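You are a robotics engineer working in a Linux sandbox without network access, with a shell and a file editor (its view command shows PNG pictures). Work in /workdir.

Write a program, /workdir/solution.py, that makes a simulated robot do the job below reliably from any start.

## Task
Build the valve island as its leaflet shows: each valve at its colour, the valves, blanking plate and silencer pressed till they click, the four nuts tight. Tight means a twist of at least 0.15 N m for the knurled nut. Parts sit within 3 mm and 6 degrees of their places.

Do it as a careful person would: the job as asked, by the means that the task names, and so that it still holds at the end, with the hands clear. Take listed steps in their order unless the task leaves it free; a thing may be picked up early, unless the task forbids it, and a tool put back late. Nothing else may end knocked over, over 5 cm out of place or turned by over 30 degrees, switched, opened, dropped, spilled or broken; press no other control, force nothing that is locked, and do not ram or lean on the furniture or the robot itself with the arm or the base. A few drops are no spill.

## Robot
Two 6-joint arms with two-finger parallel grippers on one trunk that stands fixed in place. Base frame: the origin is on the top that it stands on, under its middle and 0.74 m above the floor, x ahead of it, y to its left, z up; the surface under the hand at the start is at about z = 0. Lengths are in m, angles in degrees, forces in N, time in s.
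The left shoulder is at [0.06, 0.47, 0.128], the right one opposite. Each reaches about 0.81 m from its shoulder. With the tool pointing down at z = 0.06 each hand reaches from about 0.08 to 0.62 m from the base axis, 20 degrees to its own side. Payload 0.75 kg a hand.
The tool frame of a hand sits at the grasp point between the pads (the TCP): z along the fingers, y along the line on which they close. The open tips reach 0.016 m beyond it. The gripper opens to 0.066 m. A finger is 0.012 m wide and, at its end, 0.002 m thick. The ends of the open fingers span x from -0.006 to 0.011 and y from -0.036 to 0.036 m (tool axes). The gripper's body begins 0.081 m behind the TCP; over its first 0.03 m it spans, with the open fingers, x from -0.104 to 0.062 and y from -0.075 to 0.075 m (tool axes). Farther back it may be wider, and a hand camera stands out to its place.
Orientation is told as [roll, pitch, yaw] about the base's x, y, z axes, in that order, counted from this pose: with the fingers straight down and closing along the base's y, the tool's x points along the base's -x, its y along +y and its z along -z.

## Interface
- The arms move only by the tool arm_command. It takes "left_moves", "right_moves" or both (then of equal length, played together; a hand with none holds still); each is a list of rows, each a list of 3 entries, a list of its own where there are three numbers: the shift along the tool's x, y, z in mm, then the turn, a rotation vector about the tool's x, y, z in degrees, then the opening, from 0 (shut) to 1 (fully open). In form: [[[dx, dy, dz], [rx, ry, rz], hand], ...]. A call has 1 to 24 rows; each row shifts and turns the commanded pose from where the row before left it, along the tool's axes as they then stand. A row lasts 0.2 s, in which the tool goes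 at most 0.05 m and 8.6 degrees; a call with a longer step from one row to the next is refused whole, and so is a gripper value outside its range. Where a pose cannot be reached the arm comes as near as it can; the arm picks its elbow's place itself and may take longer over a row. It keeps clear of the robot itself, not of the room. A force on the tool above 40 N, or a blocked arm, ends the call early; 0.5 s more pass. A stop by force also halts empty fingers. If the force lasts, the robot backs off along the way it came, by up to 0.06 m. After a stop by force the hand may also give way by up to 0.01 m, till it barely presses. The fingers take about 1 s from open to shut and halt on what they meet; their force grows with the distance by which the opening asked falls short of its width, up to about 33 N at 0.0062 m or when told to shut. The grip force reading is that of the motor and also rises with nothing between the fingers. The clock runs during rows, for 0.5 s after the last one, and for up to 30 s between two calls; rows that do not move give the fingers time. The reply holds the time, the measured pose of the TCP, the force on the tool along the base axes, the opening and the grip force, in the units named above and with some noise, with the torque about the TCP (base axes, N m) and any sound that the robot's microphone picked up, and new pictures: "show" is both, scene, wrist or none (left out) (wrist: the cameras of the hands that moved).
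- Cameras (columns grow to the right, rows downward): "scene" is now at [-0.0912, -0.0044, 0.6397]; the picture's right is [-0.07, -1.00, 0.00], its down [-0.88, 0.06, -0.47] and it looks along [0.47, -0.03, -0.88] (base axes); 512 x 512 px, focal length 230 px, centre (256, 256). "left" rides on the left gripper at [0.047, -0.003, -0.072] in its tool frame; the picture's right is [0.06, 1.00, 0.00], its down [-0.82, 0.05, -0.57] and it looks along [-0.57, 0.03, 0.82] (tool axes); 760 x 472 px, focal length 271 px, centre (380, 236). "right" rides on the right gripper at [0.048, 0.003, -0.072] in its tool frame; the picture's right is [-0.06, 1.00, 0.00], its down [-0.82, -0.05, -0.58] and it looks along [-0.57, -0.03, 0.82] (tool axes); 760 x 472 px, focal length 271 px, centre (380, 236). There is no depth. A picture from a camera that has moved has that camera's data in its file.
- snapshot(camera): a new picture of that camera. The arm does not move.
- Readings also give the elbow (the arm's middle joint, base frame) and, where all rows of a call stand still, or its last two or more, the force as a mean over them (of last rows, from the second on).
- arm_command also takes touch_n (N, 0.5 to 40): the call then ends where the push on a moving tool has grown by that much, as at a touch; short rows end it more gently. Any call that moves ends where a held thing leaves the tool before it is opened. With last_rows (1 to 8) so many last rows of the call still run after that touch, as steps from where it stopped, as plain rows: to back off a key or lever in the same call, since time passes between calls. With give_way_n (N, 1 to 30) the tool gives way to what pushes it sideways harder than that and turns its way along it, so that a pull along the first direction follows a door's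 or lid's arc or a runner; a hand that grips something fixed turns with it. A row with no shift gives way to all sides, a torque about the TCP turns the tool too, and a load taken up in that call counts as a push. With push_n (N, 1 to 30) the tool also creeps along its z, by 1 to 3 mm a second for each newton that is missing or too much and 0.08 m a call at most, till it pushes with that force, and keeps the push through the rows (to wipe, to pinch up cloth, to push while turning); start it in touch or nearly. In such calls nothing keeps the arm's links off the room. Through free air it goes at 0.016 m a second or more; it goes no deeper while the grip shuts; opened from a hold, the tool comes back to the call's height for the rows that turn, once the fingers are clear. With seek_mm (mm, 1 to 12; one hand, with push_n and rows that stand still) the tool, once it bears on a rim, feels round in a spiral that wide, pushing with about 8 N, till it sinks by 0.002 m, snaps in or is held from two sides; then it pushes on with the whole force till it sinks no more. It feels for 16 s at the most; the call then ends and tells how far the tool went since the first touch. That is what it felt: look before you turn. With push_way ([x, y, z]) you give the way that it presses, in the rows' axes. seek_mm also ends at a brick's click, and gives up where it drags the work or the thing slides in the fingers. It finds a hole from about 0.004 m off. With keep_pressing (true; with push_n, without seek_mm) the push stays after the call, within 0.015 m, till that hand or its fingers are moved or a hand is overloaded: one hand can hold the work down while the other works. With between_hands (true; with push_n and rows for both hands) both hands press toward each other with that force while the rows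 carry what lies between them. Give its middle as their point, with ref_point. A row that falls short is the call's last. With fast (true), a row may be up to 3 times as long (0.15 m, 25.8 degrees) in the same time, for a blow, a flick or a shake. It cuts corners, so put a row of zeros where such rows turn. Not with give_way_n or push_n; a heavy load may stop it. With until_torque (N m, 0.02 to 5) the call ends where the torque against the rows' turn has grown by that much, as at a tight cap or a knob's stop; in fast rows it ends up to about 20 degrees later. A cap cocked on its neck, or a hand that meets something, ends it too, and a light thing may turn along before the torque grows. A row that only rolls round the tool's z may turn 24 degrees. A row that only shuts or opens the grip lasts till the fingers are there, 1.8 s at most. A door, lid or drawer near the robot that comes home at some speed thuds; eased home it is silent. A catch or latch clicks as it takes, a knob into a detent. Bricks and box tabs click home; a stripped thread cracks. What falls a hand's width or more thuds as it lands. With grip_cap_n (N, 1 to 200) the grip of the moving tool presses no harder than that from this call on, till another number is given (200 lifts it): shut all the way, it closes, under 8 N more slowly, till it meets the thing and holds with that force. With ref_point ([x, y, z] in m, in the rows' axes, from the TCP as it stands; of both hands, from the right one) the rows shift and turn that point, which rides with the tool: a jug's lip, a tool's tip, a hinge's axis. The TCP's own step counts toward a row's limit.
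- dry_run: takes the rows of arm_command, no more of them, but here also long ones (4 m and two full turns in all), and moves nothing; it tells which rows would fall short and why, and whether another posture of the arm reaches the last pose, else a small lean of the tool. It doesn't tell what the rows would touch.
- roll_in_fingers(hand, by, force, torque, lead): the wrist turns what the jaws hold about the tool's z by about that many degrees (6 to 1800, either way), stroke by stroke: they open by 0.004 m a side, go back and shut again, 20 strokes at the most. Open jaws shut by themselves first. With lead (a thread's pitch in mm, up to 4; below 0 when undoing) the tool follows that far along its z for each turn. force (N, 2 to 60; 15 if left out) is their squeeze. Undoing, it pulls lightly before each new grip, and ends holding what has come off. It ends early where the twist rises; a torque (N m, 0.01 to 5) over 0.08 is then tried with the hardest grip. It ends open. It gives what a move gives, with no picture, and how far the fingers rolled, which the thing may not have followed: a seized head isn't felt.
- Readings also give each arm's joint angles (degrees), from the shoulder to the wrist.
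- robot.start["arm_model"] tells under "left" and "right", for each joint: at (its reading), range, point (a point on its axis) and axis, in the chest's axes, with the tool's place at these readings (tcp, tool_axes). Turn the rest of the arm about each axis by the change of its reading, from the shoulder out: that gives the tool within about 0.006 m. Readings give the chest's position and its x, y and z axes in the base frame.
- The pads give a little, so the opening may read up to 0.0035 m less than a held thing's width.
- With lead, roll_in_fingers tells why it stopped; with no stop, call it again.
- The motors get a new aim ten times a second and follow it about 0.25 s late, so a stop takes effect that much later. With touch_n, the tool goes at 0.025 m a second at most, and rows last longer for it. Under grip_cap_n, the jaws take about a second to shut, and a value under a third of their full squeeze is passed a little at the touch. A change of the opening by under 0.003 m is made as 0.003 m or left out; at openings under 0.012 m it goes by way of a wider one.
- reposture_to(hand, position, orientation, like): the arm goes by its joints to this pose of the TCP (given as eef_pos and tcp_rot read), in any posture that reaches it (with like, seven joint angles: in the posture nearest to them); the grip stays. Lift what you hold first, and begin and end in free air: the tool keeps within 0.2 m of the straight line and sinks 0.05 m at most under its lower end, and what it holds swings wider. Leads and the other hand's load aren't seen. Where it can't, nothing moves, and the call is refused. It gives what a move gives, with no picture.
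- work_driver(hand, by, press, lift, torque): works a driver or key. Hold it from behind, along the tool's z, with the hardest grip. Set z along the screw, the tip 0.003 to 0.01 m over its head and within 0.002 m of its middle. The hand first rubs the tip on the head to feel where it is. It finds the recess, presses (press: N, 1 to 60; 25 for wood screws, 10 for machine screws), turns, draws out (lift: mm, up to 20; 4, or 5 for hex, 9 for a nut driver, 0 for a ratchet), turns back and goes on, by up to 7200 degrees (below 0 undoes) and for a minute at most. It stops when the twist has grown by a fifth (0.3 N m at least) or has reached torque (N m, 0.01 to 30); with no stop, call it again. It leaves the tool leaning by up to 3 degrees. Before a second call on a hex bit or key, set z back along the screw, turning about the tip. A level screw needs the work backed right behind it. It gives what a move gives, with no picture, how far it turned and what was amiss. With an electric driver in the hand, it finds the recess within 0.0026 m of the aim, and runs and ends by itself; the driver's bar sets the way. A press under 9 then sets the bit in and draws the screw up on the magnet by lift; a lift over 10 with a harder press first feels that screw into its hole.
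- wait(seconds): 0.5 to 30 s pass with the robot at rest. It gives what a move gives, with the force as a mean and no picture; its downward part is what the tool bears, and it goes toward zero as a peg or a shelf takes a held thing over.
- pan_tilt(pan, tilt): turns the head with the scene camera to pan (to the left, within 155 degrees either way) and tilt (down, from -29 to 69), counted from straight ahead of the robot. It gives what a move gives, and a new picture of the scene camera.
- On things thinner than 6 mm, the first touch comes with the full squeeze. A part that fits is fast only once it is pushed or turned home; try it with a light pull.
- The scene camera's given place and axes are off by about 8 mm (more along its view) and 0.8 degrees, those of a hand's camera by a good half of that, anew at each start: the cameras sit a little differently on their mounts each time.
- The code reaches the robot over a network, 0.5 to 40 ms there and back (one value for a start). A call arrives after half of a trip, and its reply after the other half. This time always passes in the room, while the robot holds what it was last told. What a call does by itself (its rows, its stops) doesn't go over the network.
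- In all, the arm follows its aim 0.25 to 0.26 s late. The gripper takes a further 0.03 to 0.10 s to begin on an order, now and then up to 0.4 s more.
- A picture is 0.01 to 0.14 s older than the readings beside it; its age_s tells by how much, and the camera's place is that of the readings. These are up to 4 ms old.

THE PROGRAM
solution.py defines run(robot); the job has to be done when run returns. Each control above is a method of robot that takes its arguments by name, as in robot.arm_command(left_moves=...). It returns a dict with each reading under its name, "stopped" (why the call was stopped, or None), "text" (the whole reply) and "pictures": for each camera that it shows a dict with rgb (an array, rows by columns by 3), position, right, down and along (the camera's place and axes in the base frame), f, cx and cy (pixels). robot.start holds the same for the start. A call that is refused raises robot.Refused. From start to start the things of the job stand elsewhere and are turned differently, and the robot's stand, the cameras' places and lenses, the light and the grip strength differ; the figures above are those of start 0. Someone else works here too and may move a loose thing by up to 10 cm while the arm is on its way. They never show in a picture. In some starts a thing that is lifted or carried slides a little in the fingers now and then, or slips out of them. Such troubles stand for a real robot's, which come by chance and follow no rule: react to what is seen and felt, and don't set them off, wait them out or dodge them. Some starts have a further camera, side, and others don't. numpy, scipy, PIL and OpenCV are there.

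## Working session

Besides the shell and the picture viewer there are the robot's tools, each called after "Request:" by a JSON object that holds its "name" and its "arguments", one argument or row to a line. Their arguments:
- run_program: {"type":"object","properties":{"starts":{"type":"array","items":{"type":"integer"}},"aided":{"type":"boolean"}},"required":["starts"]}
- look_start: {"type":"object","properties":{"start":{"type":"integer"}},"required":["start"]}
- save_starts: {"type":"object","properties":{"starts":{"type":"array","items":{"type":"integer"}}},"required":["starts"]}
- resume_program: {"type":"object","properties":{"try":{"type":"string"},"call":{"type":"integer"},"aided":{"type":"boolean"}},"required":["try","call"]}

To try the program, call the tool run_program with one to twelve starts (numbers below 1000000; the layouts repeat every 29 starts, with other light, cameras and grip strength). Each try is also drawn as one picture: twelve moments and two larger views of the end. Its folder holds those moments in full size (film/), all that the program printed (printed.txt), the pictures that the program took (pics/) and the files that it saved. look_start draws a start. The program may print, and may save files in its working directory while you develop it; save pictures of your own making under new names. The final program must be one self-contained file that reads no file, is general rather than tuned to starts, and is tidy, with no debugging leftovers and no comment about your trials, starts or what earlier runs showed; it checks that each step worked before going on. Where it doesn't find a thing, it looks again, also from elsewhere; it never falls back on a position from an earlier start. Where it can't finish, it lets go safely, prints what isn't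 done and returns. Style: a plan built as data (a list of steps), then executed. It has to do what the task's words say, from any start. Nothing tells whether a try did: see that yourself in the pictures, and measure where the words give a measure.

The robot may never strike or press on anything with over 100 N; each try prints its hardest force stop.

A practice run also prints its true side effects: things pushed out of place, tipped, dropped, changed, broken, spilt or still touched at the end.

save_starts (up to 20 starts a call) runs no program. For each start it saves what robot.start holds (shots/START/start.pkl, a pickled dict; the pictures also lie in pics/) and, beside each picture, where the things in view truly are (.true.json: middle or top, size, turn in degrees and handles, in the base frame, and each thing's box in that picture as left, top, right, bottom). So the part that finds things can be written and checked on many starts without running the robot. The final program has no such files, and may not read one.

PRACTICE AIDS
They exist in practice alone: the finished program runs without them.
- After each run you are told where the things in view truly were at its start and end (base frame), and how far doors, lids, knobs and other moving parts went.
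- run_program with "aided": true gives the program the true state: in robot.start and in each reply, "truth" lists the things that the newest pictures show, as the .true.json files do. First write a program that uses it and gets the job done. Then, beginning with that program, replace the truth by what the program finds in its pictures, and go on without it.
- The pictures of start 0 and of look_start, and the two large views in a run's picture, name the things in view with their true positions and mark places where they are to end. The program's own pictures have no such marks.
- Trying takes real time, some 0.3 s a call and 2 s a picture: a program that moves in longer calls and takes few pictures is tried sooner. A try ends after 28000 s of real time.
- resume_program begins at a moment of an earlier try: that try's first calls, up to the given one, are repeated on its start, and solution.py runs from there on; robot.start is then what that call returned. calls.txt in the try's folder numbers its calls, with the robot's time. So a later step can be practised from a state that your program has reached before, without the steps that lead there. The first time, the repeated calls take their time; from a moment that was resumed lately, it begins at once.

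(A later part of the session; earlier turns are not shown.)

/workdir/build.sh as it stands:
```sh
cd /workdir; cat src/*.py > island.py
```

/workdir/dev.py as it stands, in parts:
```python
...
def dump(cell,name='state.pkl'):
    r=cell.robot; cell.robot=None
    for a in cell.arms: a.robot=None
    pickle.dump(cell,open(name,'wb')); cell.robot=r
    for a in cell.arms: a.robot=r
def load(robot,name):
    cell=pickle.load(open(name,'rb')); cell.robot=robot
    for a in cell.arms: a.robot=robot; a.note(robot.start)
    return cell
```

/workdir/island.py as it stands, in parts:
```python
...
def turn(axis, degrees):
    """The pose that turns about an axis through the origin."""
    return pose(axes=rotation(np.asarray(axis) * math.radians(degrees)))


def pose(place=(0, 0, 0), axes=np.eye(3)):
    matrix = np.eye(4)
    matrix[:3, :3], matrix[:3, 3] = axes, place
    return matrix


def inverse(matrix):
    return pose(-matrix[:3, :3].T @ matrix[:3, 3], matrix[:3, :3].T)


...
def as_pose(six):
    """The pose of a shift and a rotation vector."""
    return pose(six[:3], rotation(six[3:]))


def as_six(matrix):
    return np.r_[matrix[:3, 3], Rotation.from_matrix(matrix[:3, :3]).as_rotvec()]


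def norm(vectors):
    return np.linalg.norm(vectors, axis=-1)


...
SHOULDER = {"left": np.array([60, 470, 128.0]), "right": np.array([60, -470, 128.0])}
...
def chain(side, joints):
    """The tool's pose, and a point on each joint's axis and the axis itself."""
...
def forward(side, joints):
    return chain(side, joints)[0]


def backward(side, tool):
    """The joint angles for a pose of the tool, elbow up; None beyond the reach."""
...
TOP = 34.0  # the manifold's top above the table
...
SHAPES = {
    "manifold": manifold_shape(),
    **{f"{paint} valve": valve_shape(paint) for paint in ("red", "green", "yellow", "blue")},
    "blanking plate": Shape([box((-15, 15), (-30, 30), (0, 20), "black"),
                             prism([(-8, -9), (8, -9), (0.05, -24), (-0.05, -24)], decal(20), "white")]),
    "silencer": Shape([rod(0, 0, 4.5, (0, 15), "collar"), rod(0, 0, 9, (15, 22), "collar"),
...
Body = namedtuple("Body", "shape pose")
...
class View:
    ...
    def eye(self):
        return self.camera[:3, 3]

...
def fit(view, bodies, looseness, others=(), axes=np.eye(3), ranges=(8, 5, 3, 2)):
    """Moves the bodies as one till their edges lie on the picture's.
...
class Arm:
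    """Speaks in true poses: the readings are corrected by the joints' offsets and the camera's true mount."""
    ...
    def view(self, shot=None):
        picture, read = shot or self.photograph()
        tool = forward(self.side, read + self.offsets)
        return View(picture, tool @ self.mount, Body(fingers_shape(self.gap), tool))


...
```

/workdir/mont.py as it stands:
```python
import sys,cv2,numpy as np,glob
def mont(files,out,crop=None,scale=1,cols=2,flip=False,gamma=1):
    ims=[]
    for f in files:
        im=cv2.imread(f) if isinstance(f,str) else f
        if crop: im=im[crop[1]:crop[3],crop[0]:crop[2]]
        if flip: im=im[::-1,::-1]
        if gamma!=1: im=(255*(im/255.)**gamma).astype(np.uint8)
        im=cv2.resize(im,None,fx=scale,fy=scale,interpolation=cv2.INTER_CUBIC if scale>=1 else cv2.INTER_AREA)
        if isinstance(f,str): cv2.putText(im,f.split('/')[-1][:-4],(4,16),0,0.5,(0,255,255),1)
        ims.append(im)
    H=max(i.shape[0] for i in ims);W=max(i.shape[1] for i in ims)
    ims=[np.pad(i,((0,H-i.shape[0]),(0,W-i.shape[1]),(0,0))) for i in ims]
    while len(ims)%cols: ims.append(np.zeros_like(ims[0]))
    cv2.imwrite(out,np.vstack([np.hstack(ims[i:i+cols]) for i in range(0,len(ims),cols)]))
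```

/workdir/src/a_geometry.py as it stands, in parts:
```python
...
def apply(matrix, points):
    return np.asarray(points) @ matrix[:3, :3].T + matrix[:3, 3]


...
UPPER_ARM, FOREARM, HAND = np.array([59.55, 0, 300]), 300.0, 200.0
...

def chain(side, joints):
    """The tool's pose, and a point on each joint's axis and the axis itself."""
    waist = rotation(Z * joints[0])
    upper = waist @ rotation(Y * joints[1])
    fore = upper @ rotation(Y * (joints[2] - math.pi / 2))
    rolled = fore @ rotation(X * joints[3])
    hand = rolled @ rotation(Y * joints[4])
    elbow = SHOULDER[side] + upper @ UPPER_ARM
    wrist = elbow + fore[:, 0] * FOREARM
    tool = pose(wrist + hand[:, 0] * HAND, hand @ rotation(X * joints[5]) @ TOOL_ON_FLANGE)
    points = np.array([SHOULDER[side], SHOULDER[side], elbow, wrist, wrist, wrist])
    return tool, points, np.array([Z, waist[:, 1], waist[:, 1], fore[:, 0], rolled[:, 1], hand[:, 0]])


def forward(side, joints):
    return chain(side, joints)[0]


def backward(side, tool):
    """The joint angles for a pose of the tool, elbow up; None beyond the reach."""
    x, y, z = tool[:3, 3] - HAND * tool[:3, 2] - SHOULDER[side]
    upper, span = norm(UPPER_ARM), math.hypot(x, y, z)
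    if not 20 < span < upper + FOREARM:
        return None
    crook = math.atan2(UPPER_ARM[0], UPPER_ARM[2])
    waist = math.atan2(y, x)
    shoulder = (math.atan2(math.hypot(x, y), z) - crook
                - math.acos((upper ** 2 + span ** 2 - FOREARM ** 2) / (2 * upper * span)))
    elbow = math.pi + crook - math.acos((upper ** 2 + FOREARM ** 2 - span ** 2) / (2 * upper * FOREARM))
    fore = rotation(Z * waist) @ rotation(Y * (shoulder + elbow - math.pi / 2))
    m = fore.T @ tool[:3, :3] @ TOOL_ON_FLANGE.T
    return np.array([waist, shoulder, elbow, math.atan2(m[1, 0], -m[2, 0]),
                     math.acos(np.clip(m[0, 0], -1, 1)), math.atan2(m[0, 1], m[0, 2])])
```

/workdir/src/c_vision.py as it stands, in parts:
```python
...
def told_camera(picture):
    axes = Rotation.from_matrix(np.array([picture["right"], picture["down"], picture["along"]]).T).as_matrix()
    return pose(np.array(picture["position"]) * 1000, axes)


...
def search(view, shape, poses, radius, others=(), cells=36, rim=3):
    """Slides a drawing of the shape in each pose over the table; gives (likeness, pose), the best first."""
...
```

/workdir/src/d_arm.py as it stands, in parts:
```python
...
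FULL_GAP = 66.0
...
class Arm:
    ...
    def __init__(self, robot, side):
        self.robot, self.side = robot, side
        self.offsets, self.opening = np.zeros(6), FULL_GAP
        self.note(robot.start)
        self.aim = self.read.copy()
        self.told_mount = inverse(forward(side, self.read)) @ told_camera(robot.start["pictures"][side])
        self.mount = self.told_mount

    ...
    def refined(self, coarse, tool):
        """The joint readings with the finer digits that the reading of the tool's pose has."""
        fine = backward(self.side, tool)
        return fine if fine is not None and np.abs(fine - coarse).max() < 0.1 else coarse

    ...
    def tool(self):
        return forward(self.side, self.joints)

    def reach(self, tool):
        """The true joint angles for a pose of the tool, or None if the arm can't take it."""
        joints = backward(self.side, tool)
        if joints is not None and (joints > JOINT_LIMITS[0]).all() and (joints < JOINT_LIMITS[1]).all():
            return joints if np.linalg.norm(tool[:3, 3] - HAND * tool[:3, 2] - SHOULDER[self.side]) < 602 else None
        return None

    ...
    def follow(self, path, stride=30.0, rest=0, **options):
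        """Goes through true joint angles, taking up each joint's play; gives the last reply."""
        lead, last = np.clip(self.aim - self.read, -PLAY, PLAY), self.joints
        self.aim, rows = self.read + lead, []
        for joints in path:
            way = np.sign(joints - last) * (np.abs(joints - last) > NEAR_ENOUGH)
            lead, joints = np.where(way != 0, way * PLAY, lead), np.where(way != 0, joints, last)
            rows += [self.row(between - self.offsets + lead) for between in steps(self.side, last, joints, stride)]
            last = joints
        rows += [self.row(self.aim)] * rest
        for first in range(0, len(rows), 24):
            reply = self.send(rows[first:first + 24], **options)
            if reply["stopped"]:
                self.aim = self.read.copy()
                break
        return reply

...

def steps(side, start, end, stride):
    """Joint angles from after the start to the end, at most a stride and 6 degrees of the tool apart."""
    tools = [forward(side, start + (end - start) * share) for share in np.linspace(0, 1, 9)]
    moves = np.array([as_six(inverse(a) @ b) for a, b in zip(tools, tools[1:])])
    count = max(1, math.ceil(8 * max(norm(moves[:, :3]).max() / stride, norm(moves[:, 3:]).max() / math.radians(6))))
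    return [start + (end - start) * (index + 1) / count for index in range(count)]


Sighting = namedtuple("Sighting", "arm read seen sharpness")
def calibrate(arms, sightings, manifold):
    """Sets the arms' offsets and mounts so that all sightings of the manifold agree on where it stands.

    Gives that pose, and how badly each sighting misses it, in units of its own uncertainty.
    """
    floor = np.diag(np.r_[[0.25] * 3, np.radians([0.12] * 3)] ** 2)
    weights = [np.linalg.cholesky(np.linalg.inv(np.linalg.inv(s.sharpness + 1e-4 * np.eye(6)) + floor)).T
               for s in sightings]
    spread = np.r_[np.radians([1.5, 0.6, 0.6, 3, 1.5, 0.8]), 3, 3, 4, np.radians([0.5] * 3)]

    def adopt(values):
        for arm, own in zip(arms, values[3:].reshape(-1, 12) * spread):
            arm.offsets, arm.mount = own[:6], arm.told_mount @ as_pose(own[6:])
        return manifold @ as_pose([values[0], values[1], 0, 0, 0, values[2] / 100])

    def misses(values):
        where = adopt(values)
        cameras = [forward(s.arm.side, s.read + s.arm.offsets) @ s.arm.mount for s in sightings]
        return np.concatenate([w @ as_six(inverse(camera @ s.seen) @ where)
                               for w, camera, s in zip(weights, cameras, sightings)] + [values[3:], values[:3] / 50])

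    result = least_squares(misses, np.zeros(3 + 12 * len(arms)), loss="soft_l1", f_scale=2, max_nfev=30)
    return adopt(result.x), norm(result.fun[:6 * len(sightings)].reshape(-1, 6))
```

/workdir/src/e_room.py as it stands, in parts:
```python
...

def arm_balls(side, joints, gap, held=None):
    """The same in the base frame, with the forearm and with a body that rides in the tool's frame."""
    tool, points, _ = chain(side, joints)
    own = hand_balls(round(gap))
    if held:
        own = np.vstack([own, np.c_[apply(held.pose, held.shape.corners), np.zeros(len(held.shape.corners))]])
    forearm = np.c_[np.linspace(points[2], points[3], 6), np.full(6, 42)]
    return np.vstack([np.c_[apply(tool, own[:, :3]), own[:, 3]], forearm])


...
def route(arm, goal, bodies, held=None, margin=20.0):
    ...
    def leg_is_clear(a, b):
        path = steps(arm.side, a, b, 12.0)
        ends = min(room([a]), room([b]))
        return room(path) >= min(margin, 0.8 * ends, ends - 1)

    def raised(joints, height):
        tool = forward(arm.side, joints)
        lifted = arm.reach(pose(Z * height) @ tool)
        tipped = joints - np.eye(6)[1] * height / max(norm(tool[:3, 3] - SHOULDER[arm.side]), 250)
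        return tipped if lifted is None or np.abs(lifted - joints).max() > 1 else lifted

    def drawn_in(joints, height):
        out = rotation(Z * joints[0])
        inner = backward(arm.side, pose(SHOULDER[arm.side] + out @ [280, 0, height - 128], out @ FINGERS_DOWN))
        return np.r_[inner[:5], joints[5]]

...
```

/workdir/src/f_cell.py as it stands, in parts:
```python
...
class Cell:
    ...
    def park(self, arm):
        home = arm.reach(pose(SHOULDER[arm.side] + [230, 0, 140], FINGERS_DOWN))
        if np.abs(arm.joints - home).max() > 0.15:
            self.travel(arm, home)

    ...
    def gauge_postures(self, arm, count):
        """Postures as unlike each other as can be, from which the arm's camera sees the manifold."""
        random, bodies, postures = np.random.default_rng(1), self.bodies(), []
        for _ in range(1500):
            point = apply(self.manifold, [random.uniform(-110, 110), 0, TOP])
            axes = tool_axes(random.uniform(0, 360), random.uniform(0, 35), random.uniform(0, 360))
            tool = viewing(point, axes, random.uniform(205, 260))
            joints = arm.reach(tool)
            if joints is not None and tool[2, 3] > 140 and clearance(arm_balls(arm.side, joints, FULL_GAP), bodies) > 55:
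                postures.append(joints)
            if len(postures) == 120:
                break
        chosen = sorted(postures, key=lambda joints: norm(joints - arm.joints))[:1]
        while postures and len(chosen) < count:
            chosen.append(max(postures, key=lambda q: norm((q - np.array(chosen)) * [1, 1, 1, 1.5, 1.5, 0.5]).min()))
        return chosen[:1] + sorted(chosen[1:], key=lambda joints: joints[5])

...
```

View /workdir/v/a.png

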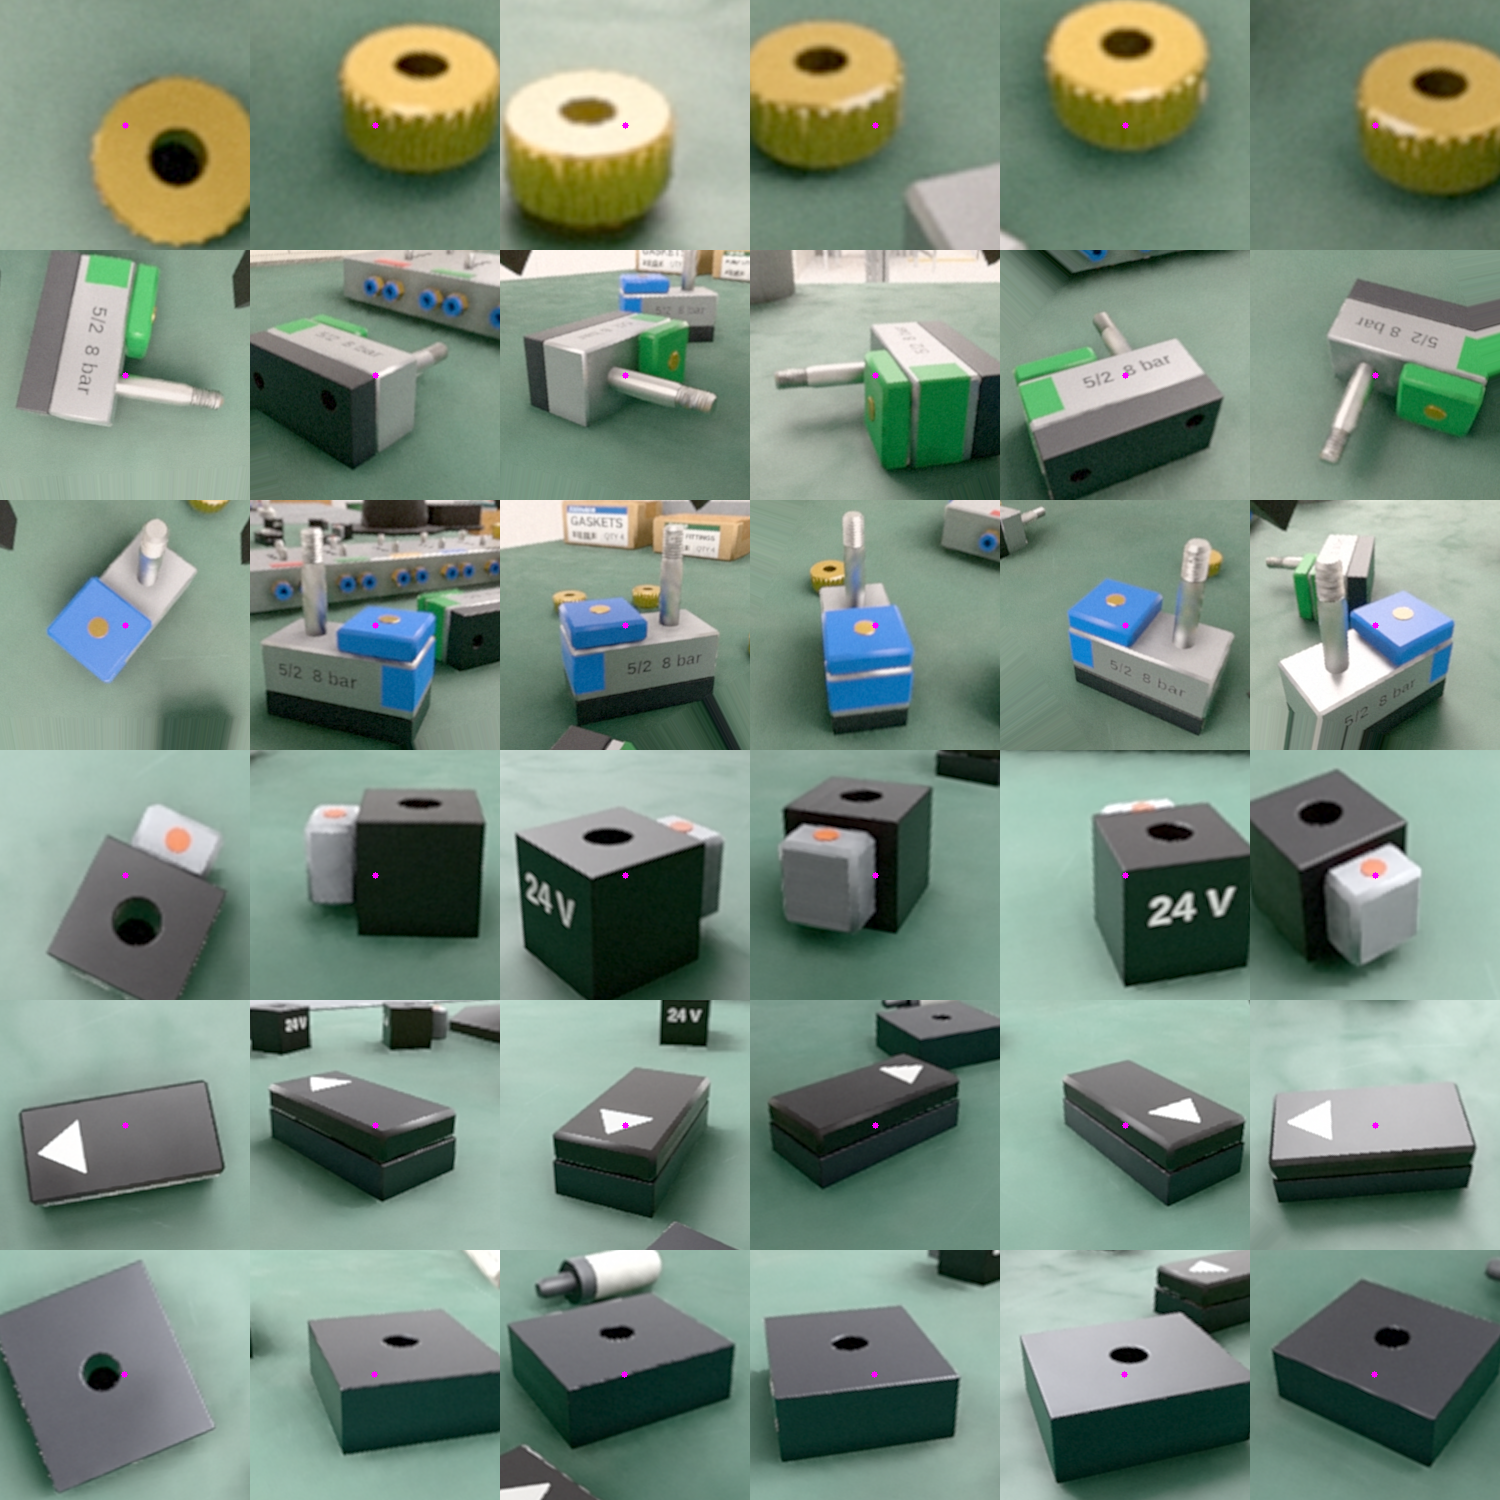

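```bash
cd /workdir && cat runs/008_start23/pics/010_left.json; ls runs/008_start23/pics | tr '\n' ' '; cat >> dev.py <<'E'
def load_pic(path):
    j=json.load(open(path[:-4]+'.json')); j['rgb']=cv2.imread(path)[...,::-1].copy(); return j
E
```

```text
000_left.json 000_left.png 000_right.json 000_right.png 000_scene.json 000_scene.png 004_scene.json 004_scene.png 005_scene.json 005_scene.png 008_left.json 008_left.png 012_left.json 012_left.png 014_left.json 014_left.png 017_left.json 017_left.png 019_left.json 019_left.png 022_left.json 022_left.png 026_left.json 026_left.png 028_left.json 028_left.png 031_left.json 031_left.png 033_left.json 033_left.png 039_right.json 039_right.png 043_right.json 043_right.png 045_right.json 045_right.png 048_right.json 048_right.png 052_right.json 052_right.png 055_right.json 055_right.png 059_right.json 059_right.png 061_right.json 061_right.png 064_right.json 064_right.png 066_right.json 066_right.png cat: runs/008_start23/pics/010_left.json: No such file or directory
```

```bash
cd /workdir && cat runs/008_start23/pics/012_left.json; echo; python - <<'E'
import pickle
st=pickle.load(open('/workdir/shots/23/start.pkl','rb'))
print({k:v for k,v in st['pictures']['left'].items() if k!='rgb'}); print(st['arm_model']['left']); print(st['chest position'] if 'chest position' in st else st.keys())
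E
head -20 runs/008_start23/calls.txt
```

```text
{"position": [0.2261, -0.1024, 0.2342], "right": [-0.994, 0.0566, 0.0933], "down": [0.0673, 0.9911, 0.1155], "along": [-0.0859, 0.1212, -0.9889], "f": 270.8, "cx": 380.0, "cy": 236.0, "age_s": 0.027}
{'position': array([0.2402, 0.2036, 0.3575]), 'right': array([-0.0552,  0.9984,  0.0101]), 'down': array([0.8211, 0.0397, 0.5693]), 'along': array([ 0.568 ,  0.0397, -0.8221]), 'f': 270.8, 'cx': 380.0, 'cy': 236.0, 'age_s': 0.042}
{'at': [49.14, -0.75, 0.0, 79.83, 0.15, 101.66, 48.89], 'range': [[-175.0, 175.0], [-104.0, 70.0], [0.0, 0.0], [2.0, 178.0], [-175.0, 175.0], [-105.0, 126.0], [-175.0, 175.0]], 'point': [[0.06, 0.47, -0.048], [0.06, 0.47, 0.0], [0.06, 0.47, 0.0], [0.0964, 0.4279, 0.3008], [0.2249, 0.2794, 0.3387], [0.2891, 0.2052, 0.3576], [0.288, 0.206, 0.2529]], 'axis': [[0.0, 0.0, -1.0], [0.7563, 0.6543, 0.0], [0.0, 0.0, 0.0], [0.7563, 0.6543, 0.0], [-0.6424, 0.7426, -0.1894], [0.7566, 0.6539, -0.0025], [0.0103, -0.0081, 0.9999]], 'slides': [False, False, False, False, False, False, False], 'tcp': [0.2871, 0.2068, 0.1579], 'tool_axes': [[-0.9999, 0.004, 0.0096], [0.0041, 1.0, 0.008], [-0.0095, 0.0081, -0.9999]]}
[-0.0001, -0.0, 0.128]
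1 3.0 s arm_command
2 7.5 s arm_command
3 7.5 s snapshot
4 8.7 s snapshot
5 13.8 s arm_command
6 13.8 s snapshot
7 20.2 s arm_command
8 21.3 s arm_command
9 21.3 s snapshot
10 24.2 s arm_command
11 24.2 s snapshot
12 27.7 s arm_command
13 27.8 s snapshot
14 32.4 s arm_command
15 32.4 s snapshot
16 35.4 s arm_command
17 35.4 s snapshot
18 41.4 s arm_command
19 42.1 s arm_command
20 42.1 s snapshot
```

```bash
cd /workdir && cat > t22.py <<'E'
from dev import *
class R: pass
def sightings(run,s):
    st=pickle.load(open(f'shots/{s}/start.pkl','rb')); r=R(); r.start=st
    arms={h:Arm(r,h) for h in SHOULDER}; S=SHAPES['manifold']
    m=[x for x in json.load(open(f'shots/{s}/pics/000_scene.true.json'))['things'] if 'manifold' in x['name']][0]
    M=pose(np.array(m['centre'])*[1000,1000,0])@turn(Z,m['yaw'])@pose([5.5,4,0]); ss=[]
    for h,a in arms.items():
        fs=sorted(glob.glob(f'{run}/pics/*_{h}.png'))[1:]
        fs=fs[:10] if h=='left' or '008' not in run else fs[:10]
        if '006' in run: fs=sorted(glob.glob(f'{run}/pics/*_{h}.png'))[1:]
        own=[]
        for f in fs:
            pic=load_pic(f); q=backward(h,told_camera(pic)@inverse(a.told_mount)); v=a.view((pic,q))
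            ft=max((fit(v,[Body(S,p)],[15,15,15,5,5,5],ranges=(14,10,7,5,3,2)) for _,p in search(v,S,[M@turn(Z,x) for x in range(-12,13,4)],55,cells=80)[:2]),key=lambda f:f.quality)
            if ft.quality>0.75:
                ft=fit(v,[Body(S,ft.pose)],[30,30,30,10,10,10],ranges=(3,2,2))
                own.append(dict(h=h,q=q,seen=inverse(v.camera)@ft.pose,sharp=ft.sharpness,mount=a.told_mount,age=pic['age_s'],file=f))
        ss+=own
    return M,ss
out={}
for run,s in (('runs/008_start0',0),('runs/008_start23',23),('runs/006_start13',13),('runs/006_start17',17),('runs/006_start25',25)): out[s]=sightings(run,s); print(s,len(out[s][1]))
pickle.dump(out,open('sight.pkl','wb'))
E
python t22.py
cat > t23.py <<'E'
from dev import *
D=pickle.load(open('sight.pkl','rb'))
floor=np.diag(np.r_[[0.25]*3,np.radians([0.12]*3)]**2)
def solve(M,ss,mode):
    Wt=[np.linalg.cholesky(np.linalg.inv(np.linalg.inv(s['sharp']+1e-4*np.eye(6))+floor)).T for s in ss]
    h=ss[0]['h']; spread=np.r_[np.radians([1.5,.6,.6,3,1.5,.8]),3,3,4,np.radians([.5]*3)]
    for s in ss:
        tool,P,A=chain(h,s['q']); com=[(P[2]+P[1])/2,(P[3]+P[2])/2,(P[3]+tool[:3,3])/2]; m=[0.8,0.8,1.0]
        s['tau']=np.array([sum(np.cross(c-P[j],-Z*9.8*mm)@A[j] for k,(c,mm) in enumerate(zip(com,m)) if k>=[0,0,1,2,2,3][j]) for j in range(6)])/1000
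    def res(x):
        y=x[:12]*spread; W=M@as_pose([x[12],x[13],x[15]*('z' in mode),x[16]/100*('t' in mode),x[17]/100*('t' in mode),x[14]/100]); r=[]
        for s,w in zip(ss,Wt):
            q=s['q']+y[:6]
            if 'c' in mode: q=q+np.radians(x[18:24])*s['tau']
            if 'g' in mode: q=q+x[24:30]*0.01*(s['q']-[0,0.3,1.3,0,1.4,0])
            seen=s['seen'].copy()
            if 'f' in mode: seen[2,3]*=1+x[30]*0.01
            r.append(w@as_six(inverse(forward(h,q)@s['mount']@as_pose(y[6:])@seen)@W))
        return np.concatenate(r+[x[:12],x[12:15]*(2 if 'T' in mode else 0.02),x[15:]*0.3])
    s=least_squares(res,np.zeros(31),loss='soft_l1',f_scale=2); e=norm(s.fun[:6*len(ss)].reshape(-1,6)); x=s.x
    print('  ',h[0],mode.ljust(4),'miss',np.percentile(e,[50,100]),'off',np.degrees(x[:6]*spread[:6]),'cam',x[6:9]*spread[6:9],np.degrees(x[9:12]*spread[9:]),'W',x[12:15],*[f'{k}{x[i]}' for k,i in (('z',[15]),('t',[16,17]),('c',[19,20,21,22]),('g',slice(24,30)),('f',[30])) if k in mode])
for k,(M,ss) in D.items():
    print(k)
    for h in SHOULDER:
        for mode in sys.argv[1].split(','): solve(M,[s for s in ss if s['h']==h],mode)
E
python t23.py -,T,Tc,Tg,Tzt,Tf
```

```text
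0 20
23 20
13 69
17 58
25 70
0
   l -    miss [2.62 3.82] off [-0.08  0.24 -0.5   0.14 -2.29 -0.39] cam [0.75 0.5  3.93] [-0.26  0.45  0.09] W [-9.93  1.94  0.24]
   l T    miss [2.62 3.88] off [-1.13  0.26 -0.5   0.16 -2.2  -0.42] cam [0.69 0.66 3.64] [-0.27  0.47  0.08] W [-0.36  3.07 -1.5 ]
   l Tc   miss [2.47 3.54] off [-1.1  -0.26  0.32  0.13 -2.2  -0.38] cam [ 0.83 -0.5   5.01] [-0.31  0.45  0.09] W [-0.35  2.06 -1.53] c[ 0.01 -0.12  0.47  0.11]
   l Tg   miss [2.   3.17] off [-0.55 -0.62  0.2   0.11 -2.12 -0.36] cam [ 0.74 -1.39  6.25] [-0.3   0.45  0.1 ] W [-0.25  0.49 -1.49] g[ 0.72  0.95  0.54 -0.78  0.5   0.04]
   l Tzt  miss [2.  4.2] off [-1.15  0.04 -0.52  0.21 -2.02 -0.43] cam [0.64 1.   3.21] [-0.26  0.48  0.09] W [-0.36  2.24 -1.53] z[2.66] t[-0.64  0.12]
   l Tf   miss [2.62 3.89] off [-1.13  0.26 -0.5   0.16 -2.2  -0.43] cam [0.69 0.66 3.52] [-0.27  0.47  0.08] W [-0.36  3.08 -1.5 ] f[0.06]
   r -    miss [ 1.53 16.87] off [ 0.02  0.27 -0.34  1.76 -0.94 -0.64] cam [-0.33  4.74 -4.56] [-0.02  0.01 -0.28] W [-4.36 -3.05  1.29]
   r T    miss [ 1.63 16.85] off [ 0.42  0.29 -0.33  1.76 -0.89 -0.64] cam [-0.44  4.95 -4.73] [ 0.01  0.02 -0.27] W [-1.12 -4.29  1.96]
   r Tc   miss [ 2.15 16.15] off [ 0.34 -0.3  -0.28  1.77 -0.88 -0.55] cam [-0.36  3.96 -3.79] [-0.06 -0.   -0.25] W [-1.06 -3.01  1.65] c[ 0.03  0.06  0.49 -0.08]
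   r Tg   miss [ 2.47 15.01] off [-0.67 -0.71  0.49  1.74 -0.7  -0.45] cam [-0.44  2.66 -2.17] [-0.1   0.02 -0.18] W [-0.45 -0.47  1.27] g[ 1.39  0.63 -0.19 -0.81 -0.3   0.03]
   r Tzt  miss [ 1.47 16.16] off [ 0.41  0.15 -0.37  1.81 -0.84 -0.57] cam [-0.24  4.97 -4.82] [ 0.01 -0.02 -0.28] W [-1.12 -4.69  1.81] z[1.43] t[-0.55 -0.16]
   r Tf   miss [ 1.61 16.86] off [ 0.43  0.29 -0.33  1.76 -0.89 -0.64] cam [-0.44  4.95 -5.  ] [ 0.01  0.02 -0.27] W [-1.12 -4.31  1.95] f[0.12]
23
   l -    miss [3.76 6.51] off [-0.01  0.29  0.57 -0.09 -1.33  0.02] cam [-1.65 -1.29 -3.9 ] [ 0.   -0.47 -0.25] W [-1.96 -0.05 -1.26]
   l T    miss [3.86 6.67] off [-0.05  0.29  0.54 -0.11 -1.38 -0.03] cam [-1.67 -1.54 -3.73] [-0.02 -0.46 -0.27] W [-1.25 -0.27 -1.2 ]
   l Tc   miss [3.34 6.74] off [-0.1   0.22 -0.62 -0.03 -1.38  0.  ] cam [-1.89 -1.36 -4.31] [-0.05 -0.42 -0.22] W [-1.   -0.22 -1.36] c[ 0.02  0.26 -0.24 -0.25]
   l Tg   miss [3.76 7.26] off [ 0.02  0.53  0.32 -0.03 -1.32  0.01] cam [-1.77 -0.98 -4.49] [-0.01 -0.46 -0.25] W [-0.82 -0.18 -1.39] g[0.18 0.38 0.35 0.64 0.23 0.01]
   l Tzt  miss [2.42 7.62] off [-0.03  0.26  0.68 -0.18 -1.56 -0.19] cam [-2.68 -2.36 -2.9 ] [-0.06 -0.25 -0.2 ] W [-0.45 -0.09 -0.83] z[-1.11] t[-0.8  -0.72]
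   l Tf   miss [3.85 6.62] off [-0.06  0.29  0.54 -0.1  -1.37 -0.04] cam [-1.72 -1.47 -1.76] [-0.01 -0.46 -0.27] W [-1.33 -0.28 -1.18] f[-0.8]
   r -    miss [3.11 7.27] off [-0.1  -0.38 -0.    6.73 -1.07  0.01] cam [-2.99 -0.95 -1.46] [ 0.25 -0.56 -0.27] W [-10.52 -13.34   2.89]
   r T    miss [3.11 7.64] off [-1.99 -0.39  0.04  6.72 -1.06 -0.02] cam [-3.06 -0.82 -1.58] [ 0.25 -0.55 -0.28] W [-8.34  0.04 -0.33]
   r Tc   miss [2.51 5.7 ] off [-1.9   0.02  0.15  6.65 -1.06  0.16] cam [-2.85 -0.84 -1.53] [ 0.23 -0.58 -0.21] W [-8.81 -0.01 -0.6 ] c[-0.05 -0.06  0.11 -0.22]
   r Tg   miss [2.95 5.65] off [-2.1  -0.4  -0.1   6.64 -0.99  0.14] cam [-2.74 -1.12 -0.98] [ 0.23 -0.6  -0.23] W [-8.13 -0.01 -0.58] g[ 0.28  0.14  0.38 -0.22  0.52 -0.  ]
   r Tzt  miss [2.98 7.15] off [-2.01 -0.36 -0.06  6.73 -0.91 -0.04] cam [-2.94 -0.29 -1.98] [ 0.29 -0.57 -0.3 ] W [-7.95  0.05 -0.31] z[0.87] t[-0.2  -0.23]
   r Tf   miss [3.12 7.74] off [-1.98 -0.43  0.1   6.72 -1.1  -0.02] cam [-3.1  -0.82 -4.18] [ 0.24 -0.54 -0.27] W [-8.29  0.04 -0.35] f[1.04]
13
   l -    miss [2.6  5.02] off [ 0.09  0.08 -0.05 -1.97  0.38 -1.21] cam [ 1.09 -0.58  0.87] [-0.14  0.17 -0.4 ] W [ 3.06 -7.89 -1.9 ]
   l T    miss [2.63 4.98] off [ 0.85  0.09 -0.06 -1.97  0.37 -1.24] cam [ 1.06 -0.58  0.9 ] [-0.14  0.18 -0.4 ] W [-0.47 -0.13 -0.52]
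   l Tc   miss [2.6  4.77] off [ 0.84  0.52 -0.13 -1.96  0.33 -1.27] cam [ 1.08  0.09 -0.13] [-0.15  0.18 -0.41] W [-0.1   0.02 -0.47] c[-0.03 -0.01 -0.31 -0.17]
   l Tg   miss [2.48 4.69] off [ 1.08  0.14 -0.15 -1.91  0.39 -1.2 ] cam [ 1.04 -0.77  1.15] [-0.15  0.18 -0.39] W [-0.32 -0.06 -0.64] g[ 0.41 -0.28 -0.22  0.31 -0.26 -0.01]
   l Tzt  miss [1.71 4.8 ] off [ 0.95  0.16  0.03 -2.14  0.27 -1.42] cam [ 1.07 -0.68  1.07] [-0.15  0.19 -0.44] W [-0.52 -0.24 -0.01] z[-1.29] t[-1.49 -0.16]
   l Tf   miss [2.5  4.71] off [ 0.85  0.09 -0.06 -1.97  0.36 -1.25] cam [ 1.03 -0.57  0.06] [-0.13  0.18 -0.4 ] W [-0.4  -0.11 -0.49] f[0.38]
   r -    miss [ 2.49 15.11] off [ 0.08  0.27 -0.34 -2.22 -1.67  0.57] cam [ 1.45 -1.28 -0.92] [ 0.08 -0.3   0.02] W [ 2.3  11.17 -1.22]
   r T    miss [ 2.58 14.82] off [ 1.27  0.26 -0.31 -2.22 -1.65  0.61] cam [ 1.37 -1.24 -1.03] [ 0.08 -0.29  0.04] W [-3.69  3.28  0.77]
   r Tc   miss [ 2.54 14.97] off [ 1.3  -0.15 -0.31 -2.23 -1.66  0.66] cam [ 1.46 -1.79 -0.22] [ 0.08 -0.3   0.05] W [-2.99  2.58  0.69] c[ 0.01  0.06  0.4  -0.03]
   r Tg   miss [ 2.63 14.99] off [ 1.19 -0.04 -0.01 -2.24 -1.67  0.61] cam [ 1.36 -1.72 -0.33] [ 0.08 -0.28  0.05] W [-2.77  2.67  0.77] g[ 0.17 -0.02 -0.17 -0.45 -0.14  0.01]
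   r Tzt  miss [ 2.37 15.23] off [ 1.31  0.32 -0.36 -2.26 -1.5   0.69] cam [ 1.57 -0.34 -1.83] [ 0.14 -0.32  0.04] W [-3.05  2.53  0.67] z[0.91] t[-0.58 -0.36]
   r Tf   miss [ 2.55 14.79] off [ 1.27  0.26 -0.31 -2.22 -1.65  0.61] cam [ 1.37 -1.23 -1.26] [ 0.08 -0.29  0.04] W [-3.67  3.28  0.78] f[0.11]
17
   l -    miss [ 1.75 20.98] off [-0.05  0.13 -0.13  2.99  1.1  -0.37] cam [-0.3   3.79  2.01] [-0.35  0.42  0.11] W [-6.85  3.45  2.08]
   l T    miss [ 1.8  21.24] off [-0.59  0.16 -0.19  3.01  1.09 -0.31] cam [-0.33  3.79  2.08] [-0.34  0.42  0.14] W [-4.51 -0.72  1.  ]
   l Tc   miss [ 1.72 21.3 ] off [-0.67  0.92 -0.49  3.    1.12 -0.24] cam [-0.42  4.2   1.45] [-0.35  0.44  0.18] W [-2.25 -0.61  0.69] c[-0.04 -0.05 -0.46  0.28]
   l Tg   miss [ 1.64 21.06] off [-1.05  0.83 -0.98  3.03  1.21 -0.26] cam [-0.41  4.41  1.14] [-0.35  0.44  0.17] W [-1.3  -0.52  0.67] g[-0.53 -0.41  0.15  0.5  -0.16  0.03]
   l Tzt  miss [ 1.51 21.98] off [-0.58 -0.05 -0.17  2.98  1.1  -0.31] cam [-0.32  3.8   2.18] [-0.33  0.42  0.14] W [-4.25 -0.72  1.03] z[1.77] t[-0.21 -0.32]
   l Tf   miss [ 1.81 21.26] off [-0.6   0.16 -0.19  3.01  1.08 -0.31] cam [-0.38  3.81  1.58] [-0.32  0.43  0.14] W [-4.42 -0.72  1.  ] f[0.25]
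   r -    miss [ 1.76 19.37] off [ 0.08 -0.1   0.34 -2.12 -1.55  0.57] cam [-2.    1.44  3.5 ] [ 0.28 -0.29  0.11] W [ 4.55  8.91 -0.24]
   r T    miss [ 1.77 19.34] off [ 1.13 -0.11  0.36 -2.11 -1.54  0.61] cam [-2.    1.42  3.5 ] [ 0.28 -0.3   0.12] W [-0.16  0.29  1.5 ]
   r Tc   miss [ 1.67 19.21] off [ 1.12  0.02  0.79 -2.1  -1.53  0.61] cam [-2.02  1.4   3.49] [ 0.27 -0.3   0.12] W [-0.21  0.32  1.49] c[-0.01 -0.11  0.03  0.11]
   r Tg   miss [ 1.72 19.31] off [ 1.07 -0.12  0.39 -2.12 -1.57  0.58] cam [-2.02  1.43  3.52] [ 0.28 -0.29  0.12] W [-0.12  0.27  1.58] g[ 0.11 -0.23 -0.19  0.05 -0.12 -0.  ]
   r Tzt  miss [ 1.55 19.87] off [ 1.11 -0.    0.29 -2.09 -1.47  0.61] cam [-1.94  1.69  3.29] [ 0.3  -0.31  0.11] W [0.18 0.09 1.45] z[-0.33] t[-0.5  -0.22]
   r Tf   miss [ 1.63 19.3 ] off [ 1.13 -0.1   0.35 -2.11 -1.55  0.59] cam [-2.01  1.54  2.6 ] [ 0.31 -0.29  0.12] W [-0.21  0.32  1.54] f[0.42]
25
   l -    miss [ 2.59 16.46] off [ 0.12 -0.07 -0.3  -4.87  1.03 -1.97] cam [ 0.01 -2.69 -7.49] [-0.01 -0.04 -0.79] W [11.16  9.87 -2.19]
   l T    miss [ 2.59 16.31] off [ 1.67 -0.1  -0.26 -4.86  1.06 -1.93] cam [ 0.03 -2.73 -7.57] [-0.02 -0.04 -0.79] W [-0.5   2.62  0.43]
   l Tc   miss [ 2.77 16.27] off [ 1.73 -0.46  0.49 -4.86  1.04 -1.85] cam [ 0.02 -2.96 -7.2 ] [-0.02 -0.05 -0.77] W [-0.45  1.62  0.38] c[ 0.02 -0.12  0.17 -0.04]
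   l Tg   miss [ 2.65 16.34] off [ 1.76 -0.36 -0.05 -4.87  1.08 -1.88] cam [ 0.02 -3.17 -6.79] [-0.   -0.04 -0.78] W [-0.44  1.67  0.44] g[ 0.04  0.23 -0.04 -0.37 -0.07 -0.  ]
   l Tzt  miss [ 2.04 17.93] off [ 1.64  0.18 -0.31 -4.77  1.1  -1.9 ] cam [-0.12 -2.62 -7.68] [-0.02 -0.03 -0.75] W [-0.47  1.7   0.31] z[-2.03] t[-1.27 -0.03]
   l Tf   miss [ 2.58 16.32] off [ 1.67 -0.09 -0.26 -4.86  1.06 -1.93] cam [ 0.02 -2.73 -7.73] [-0.02 -0.04 -0.79] W [-0.5   2.63  0.43] f[0.07]
   r -    miss [ 2.71 11.44] off [ 0.03  0.4  -0.77  1.57 -1.75 -1.14] cam [-1.38 -5.17 -8.86] [-0.06  0.12 -0.34] W [-4.45 -2.91  1.07]
   r T    miss [ 2.75 11.33] off [ 0.49  0.39 -0.74  1.57 -1.73 -1.11] cam [-1.36 -5.15 -8.92] [-0.06  0.11 -0.34] W [-0.4  -3.43  1.81]
   r Tc   miss [ 2.6  11.56] off [ 0.47  0.36  0.33  1.57 -1.69 -1.12] cam [-1.37 -6.02 -7.91] [-0.1   0.11 -0.34] W [-0.39 -2.87  1.81] c[-0.02 -0.22  0.35  0.09]
   r Tg   miss [ 2.59 11.45] off [-0.02 -0.24 -0.2   1.57 -1.64 -1.13] cam [-1.28 -6.77 -6.98] [-0.12  0.1  -0.35] W [-0.33 -0.98  1.76] g[ 0.67 -0.08 -0.37 -0.69 -0.36  0.02]
   r Tzt  miss [ 2.54 11.61] off [ 0.54 -0.07 -0.71  1.51 -1.71 -1.11] cam [-1.28 -5.37 -8.66] [-0.08  0.09 -0.35] W [-0.4  -4.07  1.91] z[3.46] t[-0.54  0.37]
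   r Tf   miss [ 2.75 11.35] off [ 0.48  0.39 -0.75  1.57 -1.73 -1.11] cam [-1.36 -5.14 -9.2 ] [-0.06  0.11 -0.34] W [-0.4  -3.44  1.81] f[0.13]
```

```bash
cd /workdir && python - <<'E'
import re
s=open('src/a_geometry.py').read()
s=s.replace("def chain(side, joints):","def chain(shoulder, joints):").replace("elbow = SHOULDER[side] + upper","elbow = shoulder + upper").replace("[SHOULDER[side], SHOULDER[side], elbow","[shoulder, shoulder, elbow")
s=s.replace("def forward(side, joints):\n    return chain(side, joints)[0]","def forward(shoulder, joints):\n    return chain(shoulder, joints)[0]").replace("def backward(side, tool):","def backward(shoulder, tool):").replace("tool[:3, 2] - SHOULDER[side]","tool[:3, 2] - shoulder")
s=s.replace("    shoulder = (math.atan2(math.hypot(x, y), z) - crook\n                - math","    lift = (math.atan2(math.hypot(x, y), z) - crook\n            - math").replace("(shoulder + elbow - math.pi / 2)","(lift + elbow - math.pi / 2)").replace("[waist, shoulder, elbow, math","[waist, lift, elbow, math")
open('src/a_geometry.py','w').write(s)
s=open('src/d_arm.py').read()
s=s.replace("self.offsets, self.opening = np.zeros(6), FULL_GAP","self.shoulder, self.offsets, self.opening = SHOULDER[side], np.zeros(6), FULL_GAP")
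s=s.replace("inverse(forward(side, self.read))","inverse(self.tool)").replace("fine = backward(self.side, tool)","fine = backward(SHOULDER[self.side], tool)")
s=s.replace("forward(self.side,","forward(self.shoulder,").replace("backward(self.side,","backward(self.shoulder,").replace("steps(self.side, ","steps(").replace("np.linalg.norm(tool[:3, 3] - HAND * tool[:3, 2] - SHOULDER[self.side])","norm(apply(tool, -HAND * Z) - self.shoulder)")
s=s.replace("def steps(side, start","def steps(start").replace("forward(side, start +","forward(0 * Z, start +")
a=s.index("    floor = np.diag(");b=s.index("    result = least_squares")
s=s[:a]+'''    top = pose(Z * TOP)
    carry = np.eye(6)
    carry[:3, 3:] = TOP * np.cross(Z, np.eye(3))
    floor = np.diag(np.r_[0.2, 0.2, 0.3, np.radians([1.0, 0.25, 0.1])] ** 2)
    scatters = [carry @ np.linalg.inv(s.sharpness + 1e-4 * np.eye(6)) @ carry.T + floor for s in sightings]
    weights = [np.linalg.cholesky(np.linalg.inv(scatter)).T for scatter in scatters]
    spread = np.r_[np.radians([1.5, 0.6, 0.6, 3, 1.5, 0.8]), 3, 3, 4, np.radians([0.5] * 3), 5, 5]

    def adopt(values):
        for arm, own in zip(arms, values[3:].reshape(-1, len(spread)) * spread):
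            arm.offsets, arm.mount = own[:6], arm.told_mount @ as_pose(own[6:12])
            arm.shoulder = SHOULDER[arm.side] + [own[12], own[13], 0]
        return manifold @ as_pose([values[0], values[1], 0, 0, 0, values[2] / 100])

    def misses(values):
        where = adopt(values) @ top
        cameras = [forward(s.arm.shoulder, s.read + s.arm.offsets) @ s.arm.mount for s in sightings]
        return np.concatenate([w @ as_six(inverse(camera @ s.seen @ top) @ where)
                               for w, camera, s in zip(weights, cameras, sightings)] + [values[3:], values[:3] / 50])

'''+s[b:].replace("3 + 12 * len(arms)","3 + len(spread) * len(arms)")
open('src/d_arm.py','w').write(s)
s=open('src/e_room.py').read()
s=s.replace("def arm_balls(side, joints","def arm_balls(arm, joints").replace("chain(side, joints)","chain(arm.shoulder, joints)").replace("arm_balls(arm.side,","arm_balls(arm,").replace("steps(arm.side, ","steps(").replace("forward(arm.side,","forward(arm.shoulder,").replace("backward(arm.side,","backward(arm.shoulder,").replace("SHOULDER[arm.side]","arm.shoulder")
open('src/e_room.py','w').write(s)
s=open('src/f_cell.py').read()
s=s.replace("arm_balls(arm.side,","arm_balls(arm,")
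open('src/f_cell.py','w').write(s)
E
sh build.sh
cat > t24.py <<'E'
from dev import *
class R: pass
def recal(s,M,ss):
    st=pickle.load(open(f'shots/{s}/start.pkl','rb')); r=R(); r.start=st
    arms={h:Arm(r,h) for h in SHOULDER}
    W,e=calibrate(list(arms.values()),[Sighting(arms[x['h']],x['q'],x['seen'],x['sharp']) for x in ss],M)
    print(s,'miss',np.percentile(e,[50,80,100]),'W',as_six(inverse(M)@W)[[0,1,5]]*[1,1,57],[(np.degrees(a.offsets),a.mount[:3,3],(a.shoulder-SHOULDER[a.side])[:2]) for a in arms.values()])
    return arms,W
if __name__=='__main__':
    for s,(M,ss) in pickle.load(open('sight.pkl','rb')).items(): recal(s,M,ss)
E
python t24.py | sed 's/array//g'
```

```text
0 miss [1.26 2.06 8.49] W [-9.47  0.56  0.14] [(([-0.09,  0.29, -0.52,  0.17, -2.21, -0.4 ]), ([ 44.25,  -1.94, -68.86]), ([-0.55,  0.84])), (([-0.67,  0.25, -0.32,  1.81, -0.96, -0.7 ]), ([ 44.49,   2.29, -78.9 ]), ([ 0.45, -0.85]))]
23 miss [2.25 2.71 8.01] W [-6.12  1.25 -0.15] [(([ 0.3 ,  0.17,  0.68, -0.12, -1.41, -0.18]), ([ 50.79,  -4.93, -72.88]), ([-0.9 ,  3.21])), (([-1.93, -0.29, -0.12,  6.75, -1.01,  0.  ]), ([ 50.19,   1.41, -72.99]), ([ 0.88, -3.28]))]
13 miss [1.71 2.24 7.39] W [-2.04  4.07  0.14] [(([ 1.19,  0.11, -0.04, -2.11,  0.36, -1.33]), ([ 47.36,  -1.66, -70.49]), ([1.36, 0.17])), (([ 0.94,  0.37, -0.4 , -2.2 , -1.62,  0.59]), ([ 48.1 ,   5.83, -72.81]), ([-1.4 , -0.19]))]
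17 miss [1.19 1.78 7.66] W [-2.55  0.17  0.83] [(([-0.48,  0.18, -0.14,  2.96,  1.05, -0.41]), ([ 42.6 ,  -3.13, -72.08]), ([ 0.38, -2.4 ])), (([ 1.09, -0.08,  0.34, -2.07, -1.55,  0.6 ]), ([ 42.22,   0.28, -70.49]), ([-0.39,  2.37]))]
25 miss [1.69 2.27 5.88] W [-4.04 -1.08  0.64] [(([ 2.01, -0.06, -0.28, -4.82,  1.06, -1.97]), ([ 53.67,  -3.16, -75.73]), ([1.12, 1.91])), (([-0.  ,  0.36, -0.76,  1.55, -1.81, -1.18]), ([ 58.1 ,   1.23, -76.2 ]), ([-1.16, -1.91]))]
```

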